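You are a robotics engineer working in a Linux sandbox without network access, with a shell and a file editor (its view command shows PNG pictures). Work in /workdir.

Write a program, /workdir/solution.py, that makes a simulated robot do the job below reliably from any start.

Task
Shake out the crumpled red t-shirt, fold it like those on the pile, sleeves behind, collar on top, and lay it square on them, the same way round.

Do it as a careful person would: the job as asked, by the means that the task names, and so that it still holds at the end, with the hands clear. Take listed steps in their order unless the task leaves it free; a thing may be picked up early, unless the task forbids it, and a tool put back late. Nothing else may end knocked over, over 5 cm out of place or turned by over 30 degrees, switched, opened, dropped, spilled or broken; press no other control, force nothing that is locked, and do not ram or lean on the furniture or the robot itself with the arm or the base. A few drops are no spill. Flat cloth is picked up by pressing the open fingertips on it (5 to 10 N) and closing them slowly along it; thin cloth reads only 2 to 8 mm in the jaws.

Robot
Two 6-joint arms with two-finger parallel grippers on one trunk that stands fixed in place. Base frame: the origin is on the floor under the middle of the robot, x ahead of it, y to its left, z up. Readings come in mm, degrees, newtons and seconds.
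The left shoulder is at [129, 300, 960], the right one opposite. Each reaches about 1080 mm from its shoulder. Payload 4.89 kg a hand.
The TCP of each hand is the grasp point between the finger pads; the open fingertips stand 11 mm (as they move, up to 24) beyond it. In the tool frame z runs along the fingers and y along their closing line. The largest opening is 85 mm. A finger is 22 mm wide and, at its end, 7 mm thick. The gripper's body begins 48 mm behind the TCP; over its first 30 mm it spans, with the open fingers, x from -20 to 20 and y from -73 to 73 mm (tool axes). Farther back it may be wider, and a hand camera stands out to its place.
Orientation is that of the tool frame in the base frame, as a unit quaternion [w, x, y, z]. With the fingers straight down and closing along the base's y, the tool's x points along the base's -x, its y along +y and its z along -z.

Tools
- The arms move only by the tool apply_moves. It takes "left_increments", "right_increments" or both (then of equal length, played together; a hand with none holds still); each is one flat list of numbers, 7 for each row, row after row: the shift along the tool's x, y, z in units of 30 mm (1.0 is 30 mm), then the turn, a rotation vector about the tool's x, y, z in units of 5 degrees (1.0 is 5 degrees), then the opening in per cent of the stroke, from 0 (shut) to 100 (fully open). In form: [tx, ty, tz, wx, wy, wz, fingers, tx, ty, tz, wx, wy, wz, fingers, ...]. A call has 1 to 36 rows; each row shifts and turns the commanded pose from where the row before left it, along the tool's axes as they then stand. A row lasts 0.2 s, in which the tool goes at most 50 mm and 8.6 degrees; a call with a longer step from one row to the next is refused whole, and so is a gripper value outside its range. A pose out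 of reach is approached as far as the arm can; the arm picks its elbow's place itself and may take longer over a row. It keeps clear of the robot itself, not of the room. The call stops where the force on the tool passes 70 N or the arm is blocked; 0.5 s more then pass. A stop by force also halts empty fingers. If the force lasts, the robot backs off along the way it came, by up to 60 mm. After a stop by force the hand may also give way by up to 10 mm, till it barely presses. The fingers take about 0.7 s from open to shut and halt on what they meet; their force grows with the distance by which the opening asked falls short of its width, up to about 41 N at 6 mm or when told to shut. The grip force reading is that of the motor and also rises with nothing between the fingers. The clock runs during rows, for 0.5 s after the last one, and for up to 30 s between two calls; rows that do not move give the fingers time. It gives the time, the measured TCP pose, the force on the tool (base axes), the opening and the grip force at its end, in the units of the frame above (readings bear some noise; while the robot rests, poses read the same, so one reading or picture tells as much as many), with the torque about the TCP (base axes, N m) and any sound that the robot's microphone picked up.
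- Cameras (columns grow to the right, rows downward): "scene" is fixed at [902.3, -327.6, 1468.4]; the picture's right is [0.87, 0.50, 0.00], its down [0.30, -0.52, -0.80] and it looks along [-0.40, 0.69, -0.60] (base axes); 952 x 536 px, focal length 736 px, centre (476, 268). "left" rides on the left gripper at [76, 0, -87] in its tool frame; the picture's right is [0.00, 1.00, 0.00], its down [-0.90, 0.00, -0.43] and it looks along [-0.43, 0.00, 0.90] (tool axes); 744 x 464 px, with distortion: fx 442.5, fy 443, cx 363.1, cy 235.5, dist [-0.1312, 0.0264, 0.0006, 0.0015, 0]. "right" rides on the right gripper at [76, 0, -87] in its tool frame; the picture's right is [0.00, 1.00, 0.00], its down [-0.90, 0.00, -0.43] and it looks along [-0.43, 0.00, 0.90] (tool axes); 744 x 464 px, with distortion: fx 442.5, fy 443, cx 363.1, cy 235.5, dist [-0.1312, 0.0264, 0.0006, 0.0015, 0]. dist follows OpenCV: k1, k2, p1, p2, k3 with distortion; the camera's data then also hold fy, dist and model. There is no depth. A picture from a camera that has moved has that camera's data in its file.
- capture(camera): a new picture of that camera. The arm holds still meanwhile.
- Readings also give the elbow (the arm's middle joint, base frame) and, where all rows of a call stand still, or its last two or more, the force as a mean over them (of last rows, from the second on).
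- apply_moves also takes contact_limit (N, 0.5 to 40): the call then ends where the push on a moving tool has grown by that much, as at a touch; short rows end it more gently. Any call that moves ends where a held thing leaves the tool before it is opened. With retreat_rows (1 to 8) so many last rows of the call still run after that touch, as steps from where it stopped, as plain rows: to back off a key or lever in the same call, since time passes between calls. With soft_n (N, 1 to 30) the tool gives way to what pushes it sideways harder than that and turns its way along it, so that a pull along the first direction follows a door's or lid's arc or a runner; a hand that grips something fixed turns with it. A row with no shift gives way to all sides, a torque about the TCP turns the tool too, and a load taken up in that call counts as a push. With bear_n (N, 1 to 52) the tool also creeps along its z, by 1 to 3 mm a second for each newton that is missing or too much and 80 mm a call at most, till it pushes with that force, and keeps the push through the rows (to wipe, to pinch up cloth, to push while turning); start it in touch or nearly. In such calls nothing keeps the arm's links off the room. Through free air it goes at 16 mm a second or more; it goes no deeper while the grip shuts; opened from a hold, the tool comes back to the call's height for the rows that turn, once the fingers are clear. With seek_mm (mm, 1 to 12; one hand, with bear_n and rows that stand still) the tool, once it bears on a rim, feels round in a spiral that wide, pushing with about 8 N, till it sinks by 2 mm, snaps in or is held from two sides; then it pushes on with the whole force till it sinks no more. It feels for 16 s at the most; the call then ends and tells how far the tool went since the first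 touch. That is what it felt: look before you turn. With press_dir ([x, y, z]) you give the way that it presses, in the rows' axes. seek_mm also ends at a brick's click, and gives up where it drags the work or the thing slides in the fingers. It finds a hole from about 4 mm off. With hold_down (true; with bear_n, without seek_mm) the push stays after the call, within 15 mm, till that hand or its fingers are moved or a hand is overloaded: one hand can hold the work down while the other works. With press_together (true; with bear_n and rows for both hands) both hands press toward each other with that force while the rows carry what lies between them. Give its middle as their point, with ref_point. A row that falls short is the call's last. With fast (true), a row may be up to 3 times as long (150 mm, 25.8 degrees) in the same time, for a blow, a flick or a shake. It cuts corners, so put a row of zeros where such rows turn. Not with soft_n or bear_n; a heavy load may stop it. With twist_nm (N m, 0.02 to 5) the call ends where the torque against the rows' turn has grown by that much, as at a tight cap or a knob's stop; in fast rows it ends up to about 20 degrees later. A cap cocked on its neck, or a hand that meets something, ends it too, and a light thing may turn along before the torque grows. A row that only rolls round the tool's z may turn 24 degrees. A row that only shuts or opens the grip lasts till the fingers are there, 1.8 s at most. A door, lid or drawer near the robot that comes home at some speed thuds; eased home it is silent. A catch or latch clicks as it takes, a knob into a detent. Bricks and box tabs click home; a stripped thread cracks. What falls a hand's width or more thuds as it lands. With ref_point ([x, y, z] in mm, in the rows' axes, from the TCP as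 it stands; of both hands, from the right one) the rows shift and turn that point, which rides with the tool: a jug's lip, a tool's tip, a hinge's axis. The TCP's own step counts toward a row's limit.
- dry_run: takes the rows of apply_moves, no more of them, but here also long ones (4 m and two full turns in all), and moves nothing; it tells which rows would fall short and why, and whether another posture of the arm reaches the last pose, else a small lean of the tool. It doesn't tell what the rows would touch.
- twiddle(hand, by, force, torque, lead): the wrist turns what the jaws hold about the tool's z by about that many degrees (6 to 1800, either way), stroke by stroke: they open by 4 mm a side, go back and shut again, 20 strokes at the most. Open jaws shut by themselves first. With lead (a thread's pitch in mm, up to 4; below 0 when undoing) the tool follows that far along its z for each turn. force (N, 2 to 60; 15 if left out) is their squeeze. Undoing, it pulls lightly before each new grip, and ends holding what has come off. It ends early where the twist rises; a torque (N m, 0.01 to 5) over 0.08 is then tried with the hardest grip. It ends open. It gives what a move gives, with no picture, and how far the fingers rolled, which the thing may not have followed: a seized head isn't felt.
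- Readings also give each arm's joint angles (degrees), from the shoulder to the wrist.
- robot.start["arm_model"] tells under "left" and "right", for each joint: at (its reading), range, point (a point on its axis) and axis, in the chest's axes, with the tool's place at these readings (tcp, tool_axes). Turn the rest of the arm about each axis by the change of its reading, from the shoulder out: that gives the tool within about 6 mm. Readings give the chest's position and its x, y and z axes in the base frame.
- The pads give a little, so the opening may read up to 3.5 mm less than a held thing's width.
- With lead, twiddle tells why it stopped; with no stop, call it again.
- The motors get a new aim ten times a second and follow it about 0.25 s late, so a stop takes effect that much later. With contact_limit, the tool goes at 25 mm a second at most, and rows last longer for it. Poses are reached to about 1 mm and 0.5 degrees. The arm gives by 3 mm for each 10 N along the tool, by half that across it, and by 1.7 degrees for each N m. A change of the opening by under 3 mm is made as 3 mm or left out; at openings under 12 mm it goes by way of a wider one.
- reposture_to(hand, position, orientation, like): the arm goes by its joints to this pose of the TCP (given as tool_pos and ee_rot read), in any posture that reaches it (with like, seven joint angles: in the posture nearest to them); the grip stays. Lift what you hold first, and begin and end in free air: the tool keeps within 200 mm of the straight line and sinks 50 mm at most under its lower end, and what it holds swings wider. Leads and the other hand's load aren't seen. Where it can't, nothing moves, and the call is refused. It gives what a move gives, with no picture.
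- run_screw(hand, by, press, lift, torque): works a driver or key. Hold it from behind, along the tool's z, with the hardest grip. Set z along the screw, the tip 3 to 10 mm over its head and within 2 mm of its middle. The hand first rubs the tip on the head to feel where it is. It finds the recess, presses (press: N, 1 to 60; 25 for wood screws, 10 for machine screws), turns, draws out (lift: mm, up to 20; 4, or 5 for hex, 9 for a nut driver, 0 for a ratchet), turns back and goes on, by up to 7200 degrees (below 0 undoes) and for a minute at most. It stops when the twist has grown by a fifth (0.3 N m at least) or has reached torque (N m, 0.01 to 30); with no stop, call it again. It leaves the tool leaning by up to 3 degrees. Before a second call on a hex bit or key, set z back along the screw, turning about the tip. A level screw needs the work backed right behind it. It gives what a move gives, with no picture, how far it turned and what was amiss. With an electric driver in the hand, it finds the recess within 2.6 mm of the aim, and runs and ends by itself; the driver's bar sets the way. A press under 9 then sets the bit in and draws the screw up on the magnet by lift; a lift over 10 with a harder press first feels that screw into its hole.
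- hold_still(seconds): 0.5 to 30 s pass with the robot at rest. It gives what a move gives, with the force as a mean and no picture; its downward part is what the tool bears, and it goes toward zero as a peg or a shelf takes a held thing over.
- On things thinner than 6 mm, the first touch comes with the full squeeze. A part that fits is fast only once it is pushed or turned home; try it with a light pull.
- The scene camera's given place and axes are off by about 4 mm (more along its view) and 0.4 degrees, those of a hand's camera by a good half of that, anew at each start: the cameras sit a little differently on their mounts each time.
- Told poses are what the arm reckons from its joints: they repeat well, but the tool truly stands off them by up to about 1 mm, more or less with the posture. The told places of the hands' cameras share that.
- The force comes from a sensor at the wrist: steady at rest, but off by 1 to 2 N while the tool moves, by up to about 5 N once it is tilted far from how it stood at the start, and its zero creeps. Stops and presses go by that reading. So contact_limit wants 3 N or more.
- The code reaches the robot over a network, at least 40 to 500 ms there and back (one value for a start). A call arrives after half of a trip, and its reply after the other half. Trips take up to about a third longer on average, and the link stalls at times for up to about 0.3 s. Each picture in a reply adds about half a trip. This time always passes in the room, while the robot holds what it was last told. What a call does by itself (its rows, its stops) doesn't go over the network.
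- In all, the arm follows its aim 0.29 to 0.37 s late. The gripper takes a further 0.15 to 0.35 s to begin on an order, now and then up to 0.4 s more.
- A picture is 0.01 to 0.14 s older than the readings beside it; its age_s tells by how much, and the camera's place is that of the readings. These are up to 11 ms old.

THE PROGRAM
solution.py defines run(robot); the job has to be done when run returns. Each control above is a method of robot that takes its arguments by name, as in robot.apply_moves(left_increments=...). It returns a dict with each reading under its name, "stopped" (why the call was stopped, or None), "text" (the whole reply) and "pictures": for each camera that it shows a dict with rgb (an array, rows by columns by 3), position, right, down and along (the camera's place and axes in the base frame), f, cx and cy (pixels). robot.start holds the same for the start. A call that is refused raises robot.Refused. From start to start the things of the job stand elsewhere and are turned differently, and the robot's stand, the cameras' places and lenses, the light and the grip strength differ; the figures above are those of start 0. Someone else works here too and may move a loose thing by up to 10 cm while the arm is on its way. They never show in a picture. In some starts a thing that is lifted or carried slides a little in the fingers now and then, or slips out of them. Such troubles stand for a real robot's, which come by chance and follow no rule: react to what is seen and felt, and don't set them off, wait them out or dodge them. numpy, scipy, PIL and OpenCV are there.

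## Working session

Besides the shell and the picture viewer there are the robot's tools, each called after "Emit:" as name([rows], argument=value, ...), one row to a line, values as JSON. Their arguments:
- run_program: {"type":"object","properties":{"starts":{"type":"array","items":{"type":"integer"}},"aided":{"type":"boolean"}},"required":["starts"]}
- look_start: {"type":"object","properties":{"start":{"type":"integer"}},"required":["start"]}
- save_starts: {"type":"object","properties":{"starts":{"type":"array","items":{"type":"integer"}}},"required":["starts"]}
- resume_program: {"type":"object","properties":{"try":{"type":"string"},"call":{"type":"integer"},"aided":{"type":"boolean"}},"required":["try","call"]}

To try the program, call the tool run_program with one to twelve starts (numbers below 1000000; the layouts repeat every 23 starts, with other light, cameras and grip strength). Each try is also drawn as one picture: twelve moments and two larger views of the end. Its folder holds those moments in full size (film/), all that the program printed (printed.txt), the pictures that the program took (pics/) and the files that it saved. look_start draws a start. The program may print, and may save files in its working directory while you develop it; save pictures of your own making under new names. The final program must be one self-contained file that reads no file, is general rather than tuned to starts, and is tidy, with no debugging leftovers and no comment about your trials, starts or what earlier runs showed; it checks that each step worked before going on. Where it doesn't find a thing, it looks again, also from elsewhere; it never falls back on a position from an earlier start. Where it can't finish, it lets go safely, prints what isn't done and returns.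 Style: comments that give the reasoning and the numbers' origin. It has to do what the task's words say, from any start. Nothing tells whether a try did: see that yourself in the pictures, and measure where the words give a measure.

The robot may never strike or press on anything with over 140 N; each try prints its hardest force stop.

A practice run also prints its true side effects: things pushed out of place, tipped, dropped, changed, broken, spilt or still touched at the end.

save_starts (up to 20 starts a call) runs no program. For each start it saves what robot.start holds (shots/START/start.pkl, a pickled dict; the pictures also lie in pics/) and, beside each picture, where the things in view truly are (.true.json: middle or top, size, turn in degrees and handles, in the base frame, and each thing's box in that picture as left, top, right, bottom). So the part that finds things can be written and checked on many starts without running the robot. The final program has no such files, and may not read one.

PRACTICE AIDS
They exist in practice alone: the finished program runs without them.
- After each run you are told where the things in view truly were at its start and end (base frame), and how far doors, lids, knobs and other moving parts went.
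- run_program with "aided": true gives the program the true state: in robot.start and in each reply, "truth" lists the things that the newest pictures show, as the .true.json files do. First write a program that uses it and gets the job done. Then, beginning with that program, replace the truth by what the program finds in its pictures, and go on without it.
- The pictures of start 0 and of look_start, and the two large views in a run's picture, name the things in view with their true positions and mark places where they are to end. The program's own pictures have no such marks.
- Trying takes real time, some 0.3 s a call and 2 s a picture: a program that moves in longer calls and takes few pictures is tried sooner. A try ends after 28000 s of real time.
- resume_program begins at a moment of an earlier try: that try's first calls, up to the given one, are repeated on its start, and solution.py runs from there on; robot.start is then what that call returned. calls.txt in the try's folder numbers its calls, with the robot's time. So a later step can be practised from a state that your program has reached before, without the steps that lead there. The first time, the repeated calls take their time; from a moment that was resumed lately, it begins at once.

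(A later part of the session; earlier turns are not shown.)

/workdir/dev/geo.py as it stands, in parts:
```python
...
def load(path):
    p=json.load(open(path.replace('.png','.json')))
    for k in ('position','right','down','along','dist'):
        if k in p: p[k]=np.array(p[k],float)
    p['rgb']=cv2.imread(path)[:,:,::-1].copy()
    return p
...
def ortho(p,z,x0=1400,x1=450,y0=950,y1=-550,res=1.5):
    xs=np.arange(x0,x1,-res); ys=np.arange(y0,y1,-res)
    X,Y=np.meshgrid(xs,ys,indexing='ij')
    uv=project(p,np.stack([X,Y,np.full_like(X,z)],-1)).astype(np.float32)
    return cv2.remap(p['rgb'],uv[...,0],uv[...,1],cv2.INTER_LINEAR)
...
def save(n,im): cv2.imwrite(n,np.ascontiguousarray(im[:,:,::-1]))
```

View /workdir/out/a.png

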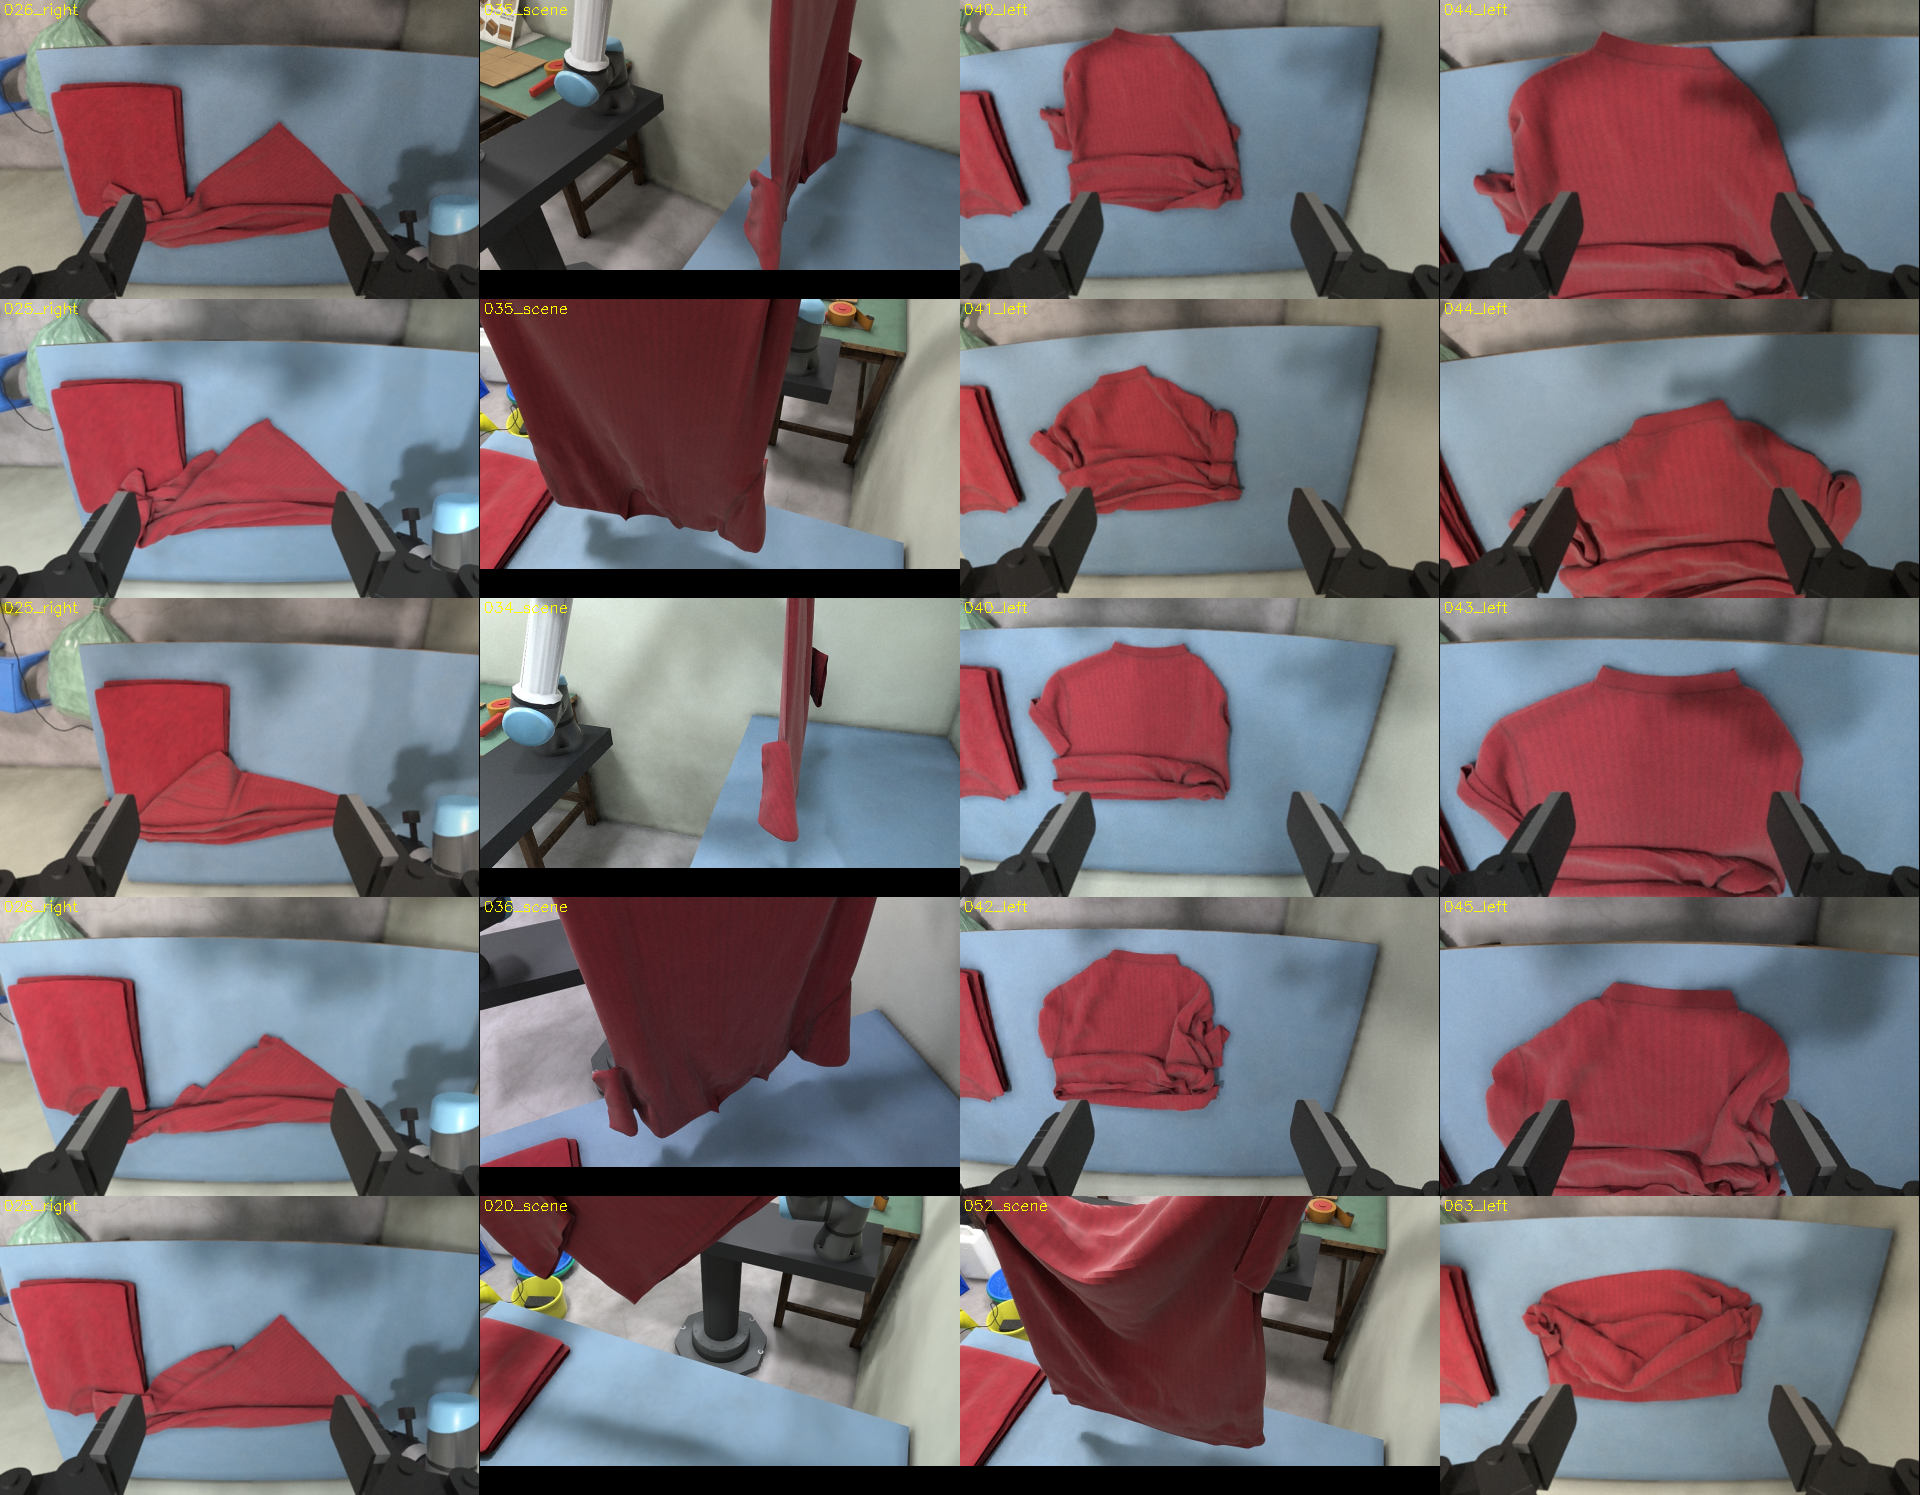

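```bash
cd /workdir; cat > dev/o.py <<'EOF'
import sys; sys.path.insert(0,'dev'); import geo, numpy as np, cv2
# usage: o.py out res cols  file:x0:x1:y0:y1[:z] ...
out,res,cols=sys.argv[1],float(sys.argv[2]),int(sys.argv[3]); ims=[]
for a in sys.argv[4:]:
    f,*n=a.split(':'); n=list(map(float,n)); z=n[4] if len(n)>4 else 743
    im=geo.ortho(geo.load(f),z,n[1],n[0],n[3],n[2],res).astype(float)
    im=np.clip((im-20)*1.35,0,255).astype(np.uint8)
    im=np.ascontiguousarray(im)
    for x in range(400,1400,50):
        r=int((n[1]-x)/res)
        if 0<=r<im.shape[0]:
            im[r,::8]=(255,255,0)
            if x%100==0: cv2.putText(im,str(x),(0,r-2),0,0.4,(255,255,0),1)
    for y in range(-700,1000,50):
        c=int((n[3]-y)/res)
        if 0<=c<im.shape[1]:
            im[::8,c]=(255,255,0)
            if y%100==0: cv2.putText(im,str(y),(c+1,10),0,0.4,(255,255,0),1)
    cv2.putText(im,f.split('/')[1][4:]+' '+f.split('/')[-1][:-4],(40,im.shape[0]-6),0,0.45,(0,255,255),1)
    ims.append(im)
H=max(i.shape[0] for i in ims); W=max(i.shape[1] for i in ims)
ims=[np.pad(i,((0,H-i.shape[0]),(0,W-i.shape[1]+4),(0,0))) for i in ims]
while len(ims)%cols: ims.append(np.zeros_like(ims[0]))
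geo.save(out,np.vstack([np.hstack(ims[i:i+cols]) for i in range(0,len(ims),cols)]))
EOF
R=runs/009_start; python3 dev/o.py out/a.png 0.85 2 ${R}7/pics/043_left.png:580:1000:0:700 ${R}1/pics/026_right.png:650:1150:-350:430 ${R}1/pics/045_left.png:580:1000:-80:620 ${R}1/pics/064_right.png:640:1080:-500:100:779
```

```text
(no output)
```

View /workdir/out/a.png

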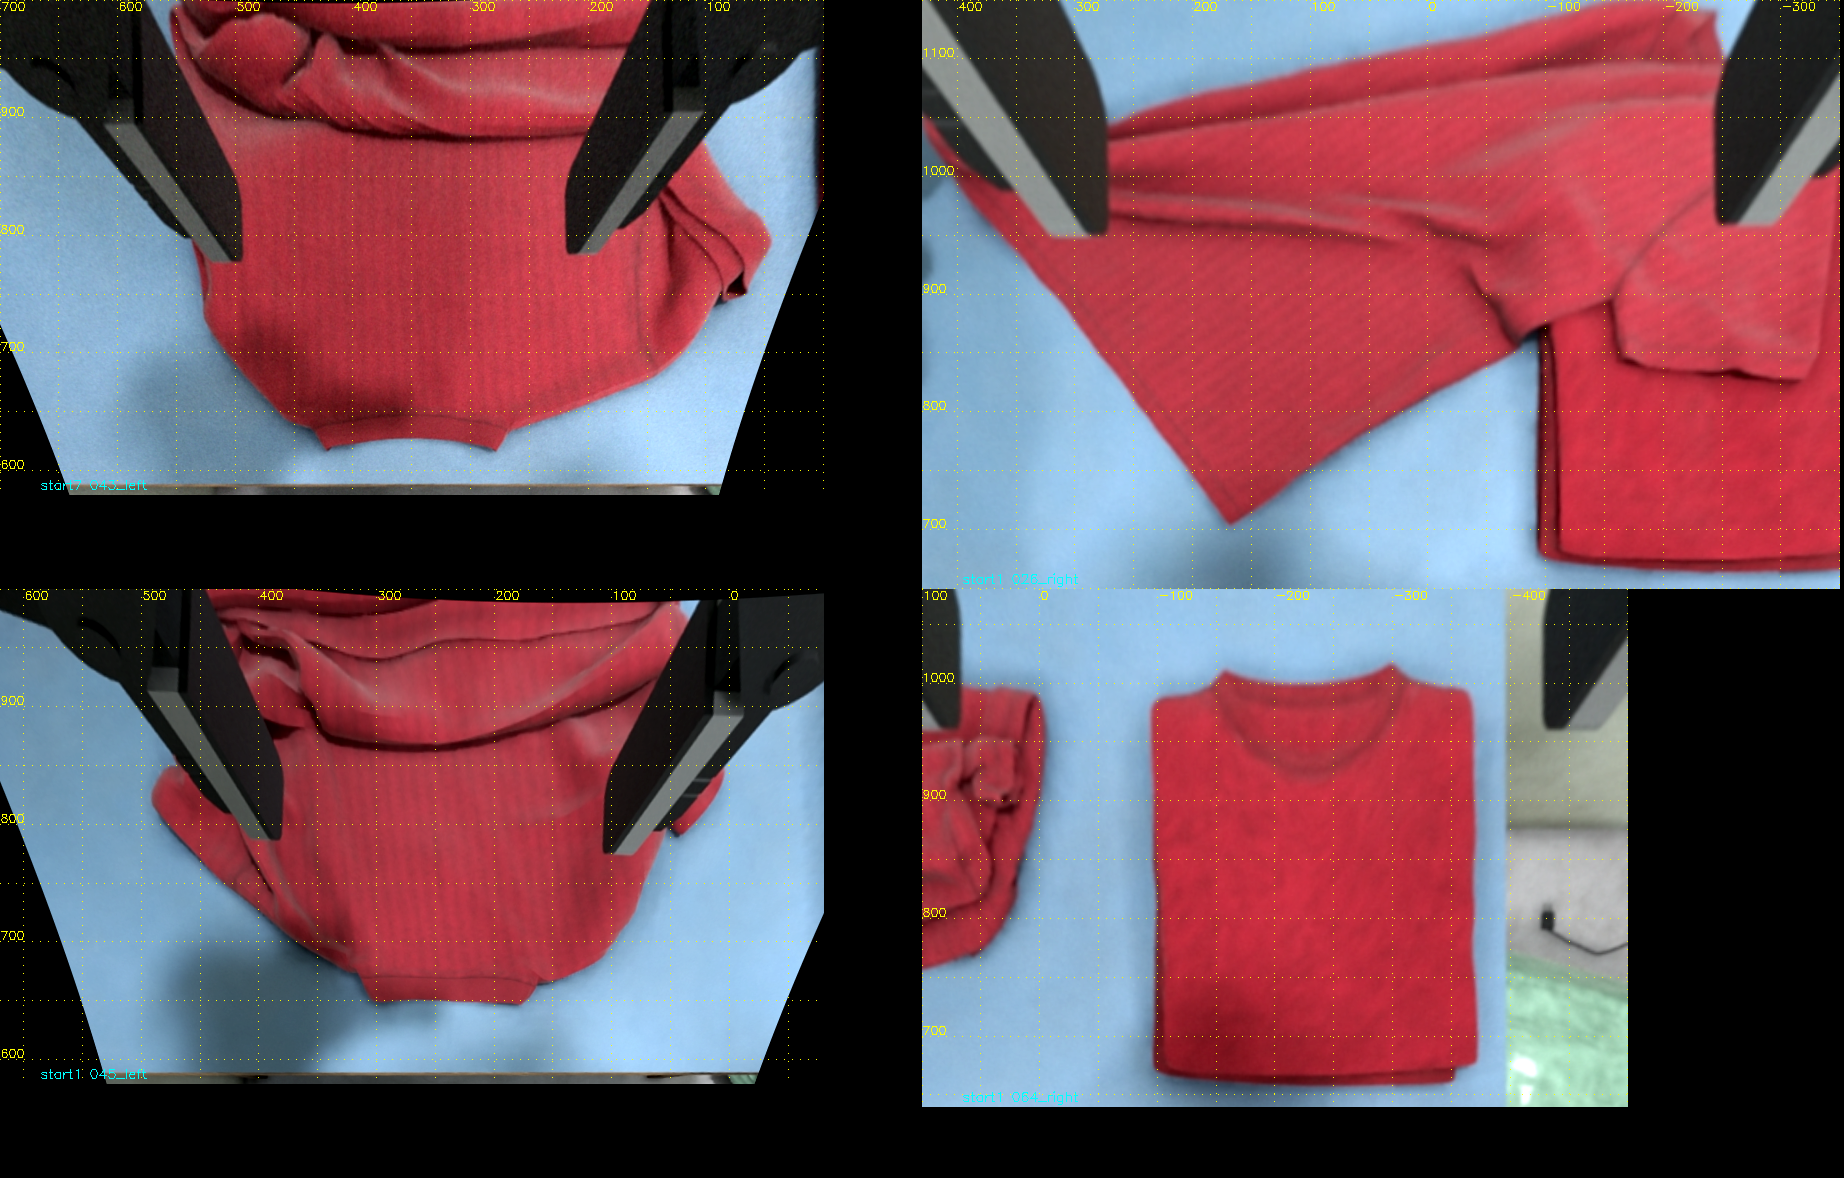

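```bash
cd /workdir; ls; wc -l sol/* dev/*.py; cat sol/a_motion.py
```

```text
dev
out
pics
runs
shots
sol
solution.py
start0
  270 sol/a_motion.py
   96 sol/b_vision.py
  143 dev/base.py
   10 dev/e1.py
  154 dev/e2.py
  237 dev/e3.py
  211 dev/fake.py
   46 dev/geo.py
   29 dev/kin.py
   36 dev/kinfake.py
   35 dev/log.py
   16 dev/m0.py
    9 dev/m1.py
    8 dev/m2.py
   16 dev/m3.py
   13 dev/mont.py
   24 dev/o.py
   28 dev/t1.py
   19 dev/t2.py
   18 dev/v1.py
   14 dev/v2.py
 1432 total
import numpy as np
import cv2
from scipy import ndimage, optimize, spatial
from scipy.spatial.transform import Rotation

HANDS = ("left", "right")
SIDE = {"left": 1.0, "right": -1.0}
EX, EY, EZ = np.eye(3)


class Setback(Exception):
    """A step did not work. The shirt is put down and taken up anew."""


def unit(v):
    return np.asarray(v, float) / max(np.linalg.norm(v), 1e-9)


def heading(degrees):
    return np.array([np.cos(np.radians(degrees)), np.sin(np.radians(degrees)), 0.0])


def at(xy, z):
    return np.array([xy[0], xy[1], z], float)


# ---------------------------------------------------------------------------------------------
# The arms. Lengths in mm, from robot.start["arm_model"].
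# ---------------------------------------------------------------------------------------------

BASE = {hand: np.array([60.0, 420.0 * SIDE[hand], 960.0]) for hand in HANDS}
UPPER_ARM, FOREARM, WRIST_OFFSET, WRIST_LINK, WRIST_TO_TCP = 425.0, 392.0, 134.0, 100.0, 242.0
TIP = 24.0  # the shut fingertips stand this far beyond the TCP; all paths are theirs
STROKE = 85.0


def frame(azimuth, tilt, roll):
    """Tool axes with the fingers leaning by tilt from straight down towards azimuth."""
    angles = np.stack(np.broadcast_arrays(azimuth, 180.0 - np.asarray(tilt), roll), -1)
    return Rotation.from_euler("ZYZ", angles, degrees=True).as_matrix()


def tip_reach(opening):
    """How far the fingertips stand beyond the TCP: they swing back as the jaws open."""
    return 24.4 - 13.4 * (abs(opening - 12.0) / 73.0) ** 2.2


def _choices():
    grid = np.meshgrid(np.arange(-75, 76, 15), np.arange(10, 101, 10), np.arange(-180, 180, 15))
    upright = frame(0.0, 0.0, np.arange(-180, 180, 7.5))
    return np.concatenate([upright, frame(*(g.ravel() for g in grid))])


# Orientations to choose from, with azimuths counted from the way the arm points.
CHOICES = _choices()
# Radii of the balls that arm_state() strings along an arm, from the shoulder to the fingers.
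BALL_RADII = np.array([65.0] * 2 + [55.0] * 5 + [50.0] * 3 + [48.0] * 3 + [24.0] * 4 + [15.0] * 2)


def arm_state(hand, tip, axes):
    """Joint angles (rad), reach to spare and covering balls for each of the tool frames axes."""
    side, base = SIDE[hand], BASE[hand]
    x, y, z = axes[:, :, 0], axes[:, :, 1], axes[:, :, 2]
    tcp = tip - TIP * z
    wrist = tcp - WRIST_TO_TCP * z
    out = wrist - base
    radius = np.hypot(out[:, 0], out[:, 1])
    pan = np.arctan2(out[:, 1], out[:, 0]) + side * np.arcsin(WRIST_OFFSET / np.maximum(radius, WRIST_OFFSET))
    ahead = np.stack([np.cos(pan), np.sin(pan), 0 * pan], -1)
    inward = -side * np.cross(EZ, ahead)
    pitch = np.arctan2((z * ahead).sum(-1), -z[:, 2])
    link = ahead * np.cos(pitch)[:, None] + EZ * np.sin(pitch)[:, None]
    root = wrist - WRIST_LINK * link
    far, high = ((root - base) * ahead).sum(-1), root[:, 2] - base[2]
    span = np.hypot(far, high)
    bend = np.arccos(np.clip((span ** 2 - UPPER_ARM ** 2 - FOREARM ** 2) / (2 * UPPER_ARM * FOREARM), -1, 1))
    lift = np.arctan2(far, high) - np.arctan2(FOREARM * np.sin(bend), UPPER_ARM + FOREARM * np.cos(bend))
    yaw = np.arcsin(np.clip((z * inward).sum(-1), -1, 1))
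    roll = np.arctan2((y * link).sum(-1), -(x * link).sum(-1))
    elbow = base + UPPER_ARM * (ahead * np.sin(lift)[:, None] + EZ * np.cos(lift)[:, None])
    forearm_end = root - 127 * inward
    balls = [(base + elbow) / 2 + 138 * inward, elbow + 138 * inward]
    balls += [elbow + share * (forearm_end - elbow) for share in (0, 0.25, 0.5, 0.75, 1)]
    balls += [root - 165 * inward, root - 60 * inward, root, wrist, tcp - 175 * z, tcp - 115 * z]
    balls += [tcp - 87 * z + 76 * x, tcp - 100 * z - 50 * x, tcp - 60 * z + 40 * y, tcp - 60 * z - 40 * y]
    balls += [tcp - 25 * z, tcp + 5 * z]
    joints = np.stack([pan, lift, bend, pitch, yaw, roll], -1)
    return joints, UPPER_ARM + FOREARM - span, np.stack(balls, 1)


def wish(x=(0, 0, 0), y=(0, 0, 0), z=(0, 0, 0)):
    """Where the tool's axes should point; a vector's length says how much that matters."""
    return np.array([x, y, z], float).T


class Way:
    """A waypoint of the fingertips, reached at step mm a row (0.2 s).

    With level, both fingertips have to stand equally high there, as for a pinch."""

    def __init__(self, point, wishes=wish(z=-0.3 * EZ), step=140.0, level=False):
        self.point, self.wishes, self.step, self.level = np.array(point, float), wishes, step, level


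class Arms:
    """Moves the fingertips along given lines and picks tool orientations that make this possible.

    The shirt is as large as the space that both arms share, so most poses are reached only with
    the tool leaning the right way, and the forearms pass close to the wall and to each other."""

    def __init__(self, robot):
        self.robot = robot
        self.reading = robot.start
        self.aim = {hand: self.measured(hand) for hand in HANDS}
        self.opening = {hand: STROKE if self.width(hand) > 20 else 0.0 for hand in HANDS}
        self.holding = set()
        self.clearance = lambda balls: np.full(len(balls), np.inf)

    def measured(self, hand):
        w, x, y, z = self.reading[hand + "_ee_rot"]
        axes = Rotation.from_quat([x, y, z, w]).as_matrix()
        return np.array(self.reading[hand + "_tool_pos"]) + TIP * axes[:, 2], axes

    def width(self, hand):
        return self.reading[hand + "_width"]

    def tip(self, hand):
        return self.aim[hand][0].copy()

    def axes(self, hand):
        return self.aim[hand][1]

    def balls(self, hand):
        return arm_state(hand, self.tip(hand), self.axes(hand)[None])[2][0]

    def rate(self, hand, way, other_balls):
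        """The orientations worth trying at a waypoint, with their joints, balls and costs."""
        out = way.point - BASE[hand]
        axes = Rotation.from_euler("z", np.arctan2(out[1], out[0])).as_matrix() @ CHOICES
        if way.level:
            axes = axes[(abs(axes[:, 2, 1]) < 0.01) & (axes[:, 2, 2] < -0.6)]
        joints, spare, balls = arm_state(hand, way.point, axes)
        # Faults in mm or degrees: out of reach, wrist near its singularity (90) or roll limit (175),
        # elbow folded up, wrist over the arm's own base, too near the room.
        degrees = np.degrees(joints)
        fault = np.max([1 - spare, abs(degrees[:, 4]) - 62, abs(degrees[:, 5]) - 168, degrees[:, 2] - 145,
                        230 - np.hypot(*(balls[:, 10] - BASE[hand])[:, :2].T), -self.clearance(balls)], 0)
        keep = np.flatnonzero(fault <= max(0.0, np.sort(fault)[min(40, len(fault) - 1)]))
        axes, joints, spare, balls, fault = axes[keep], joints[keep], spare[keep], balls[keep], fault[keep]
        gaps = spatial.distance.cdist(balls.reshape(-1, 3), other_balls) - BALL_RADII
        gap = (gaps.min(1).reshape(len(balls), -1) - BALL_RADII).min(1)
        fault = np.maximum(np.maximum(fault, 25 - gap), 0)
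        cost = (np.linalg.norm(way.wishes, axis=0).sum() - (axes * way.wishes).sum((1, 2))
                + 0.5 * np.clip(1 - spare / 25, 0, 1) ** 2 + 0.5 * np.clip(1 - gap / 70, 0, 1) ** 2
                + 2 * (fault > 0) + 0.5 * fault)
        return axes, joints, balls, cost, fault

    def plan(self, hand, ways, other_balls):
        """The cheapest run of orientations along the waypoints, by dynamic programming."""
        weights = np.array([0.3, 0.3, 0.3, 1.0, 1.0, 0.8])
        before = arm_state(hand, self.tip(hand), self.axes(hand)[None])[0] * weights
        total, stages = np.zeros(1), []
        for way, obstacle in zip(ways, other_balls):
            axes, joints, balls, cost, fault = self.rate(hand, way, obstacle)
            alive = np.argsort(total)[:400]
            paths = spatial.distance.cdist(joints * weights, before[alive], "sqeuclidean") + total[alive]
            stages.append((axes, balls, fault, alive[paths.argmin(1)]))
            total, before = paths.min(1) + cost, joints * weights
        index, run = total.argmin(), []
        for axes, balls, fault, parent in reversed(stages):
            run.append((axes[index], balls[index], fault[index]))
            index = parent[index]
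        return run[::-1]

    def reaches(self, hand, way):
        return self.rate(hand, way, np.full((len(BALL_RADII), 3), 1e4))[4].min() == 0

    def move(self, left=(), right=(), **options):
        """Both hands pass their n-th waypoints together; a hand with fewer stays at its last."""
        given = {hand: list(ways) for hand, ways in zip(HANDS, (left, right)) if len(ways)}
        count = max(len(ways) for ways in given.values())
        fine = {hand: [] for hand in given}
        last = {hand: Way(self.tip(hand), ways[0].wishes) for hand, ways in given.items()}
        for n in range(count):
            goal = {hand: ways[min(n, len(ways) - 1)] for hand, ways in given.items()}
            # Pieces of 120 mm are short enough for what holds at their ends to hold between them.
            pieces = 1 + int(max(np.linalg.norm(goal[h].point - last[h].point) for h in given) // 120)
            for hand in given:
                a, b = last[hand], goal[hand]
                fine[hand] += [Way(a.point + s * (b.point - a.point), a.wishes + s * (b.wishes - a.wishes),
                                   b.step, b.level and s == 1) for s in np.arange(1, pieces + 1) / pieces]
            last = goal
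        length = len(next(iter(fine.values())))
        # An arm that is yet to be planned counts only with its fingertips.
        balls = {hand: [np.tile(way.point, (len(BALL_RADII), 1)) + 1e4 * (BALL_RADII > 20)[:, None]
                        for way in fine[hand]] if hand in given else [self.balls(hand)] * length
                 for hand in HANDS}
        runs = {}
        for hand in list(given) * len(given):
            if hand not in runs or max(fault for run in runs.values() for _, _, fault in run) > 0:
                other = HANDS[hand == "left"]
                runs[hand] = self.plan(hand, fine[hand], balls[other])
                balls[hand] = [placed for _, placed, _ in runs[hand]]
        self.fault = max(fault for run in runs.values() for _, _, fault in run)
        rows = {hand: [] for hand in given}
        here = {hand: self.aim[hand] for hand in given}
        for n in range(length):
            there = {hand: (fine[hand][n].point, runs[hand][n][0]) for hand in given}
            turn = {hand: Rotation.from_matrix(here[hand][1].T @ there[hand][1]).as_rotvec() for hand in given}
            # A fast row may turn by 25.8 degrees; 20 leaves the wrist time to follow.
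            steps = max(max(np.linalg.norm(there[h][0] - here[h][0]) / fine[h][n].step,
                            np.degrees(np.linalg.norm(turn[h])) / 20) for h in given)
            steps = max(1, int(np.ceil(steps - 1e-6)))
            for hand in given:
                (a, axes), b = here[hand], there[hand][0]
                rows[hand] += [(a + s * (b - a), axes @ Rotation.from_rotvec(s * turn[hand]).as_matrix(),
                                self.opening[hand]) for s in np.arange(1, steps + 1) / steps]
            here = there
        return self.play(rows, **options)

    def shift(self, shifts, openings=None, **options):
        """One row for each of a hand's shifts from where it stands now, without turning it."""
        rows = {}
        for hand, offsets in shifts.items():
            jaws = np.broadcast_to(self.opening[hand] if openings is None else openings, len(offsets))
            rows[hand] = [(self.tip(hand) + offset, self.axes(hand), jaw) for offset, jaw in zip(offsets, jaws)]
        return self.play(rows, **options)

    def play(self, rows, **options):
        """Runs rows of (fingertip point, tool axes, opening in mm). True if a touch ended them."""
        for first in range(0, len(next(iter(rows.values()))), 36):
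            call, fast = {}, False
            for hand, track in rows.items():
                increments = []
                for tip, axes, opening in track[first:first + 36]:
                    old_tip, old_axes = self.aim[hand]
                    step = old_axes.T @ (tip - TIP * axes[:, 2] - old_tip + TIP * old_axes[:, 2])
                    turn = Rotation.from_matrix(old_axes.T @ axes).as_rotvec(degrees=True)
                    fast |= np.linalg.norm(step) > 49.5 or np.linalg.norm(turn) > 8.5
                    increments += [*step / 30, *turn / 5, min(100.0, 100 * opening / STROKE)]
                    self.aim[hand], self.opening[hand] = (tip, axes), opening
                call[hand + "_increments"] = [round(float(v), 5) for v in increments]
            if fast:
                call["fast"] = True
            self.reading = self.robot.apply_moves(**call, **options)
            stopped = self.reading["stopped"]
            for hand in rows:
                if stopped or np.linalg.norm(self.measured(hand)[0] - self.tip(hand)) > 8:
                    self.aim[hand] = self.measured(hand)
            self.check_hold()
            if stopped and "contact_limit" in options:
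                return True
            if stopped:
                raise Setback(f"a move was stopped ({stopped})")
        return False

    def check_hold(self):
        # Empty jaws read 0.0 mm, two layers of this cloth 2.3 mm or more.
        lost = {hand for hand in self.holding if self.width(hand) < 0.6}
        self.holding -= lost
        if lost:
            raise Setback("the cloth slipped out of the " + " and ".join(sorted(lost)) + " hand")

    def rest(self, seconds):
        self.reading = self.robot.hold_still(seconds=seconds)
        self.check_hold()

    def picture(self, camera):
        return self.robot.capture(camera=camera)["pictures"][camera]
```

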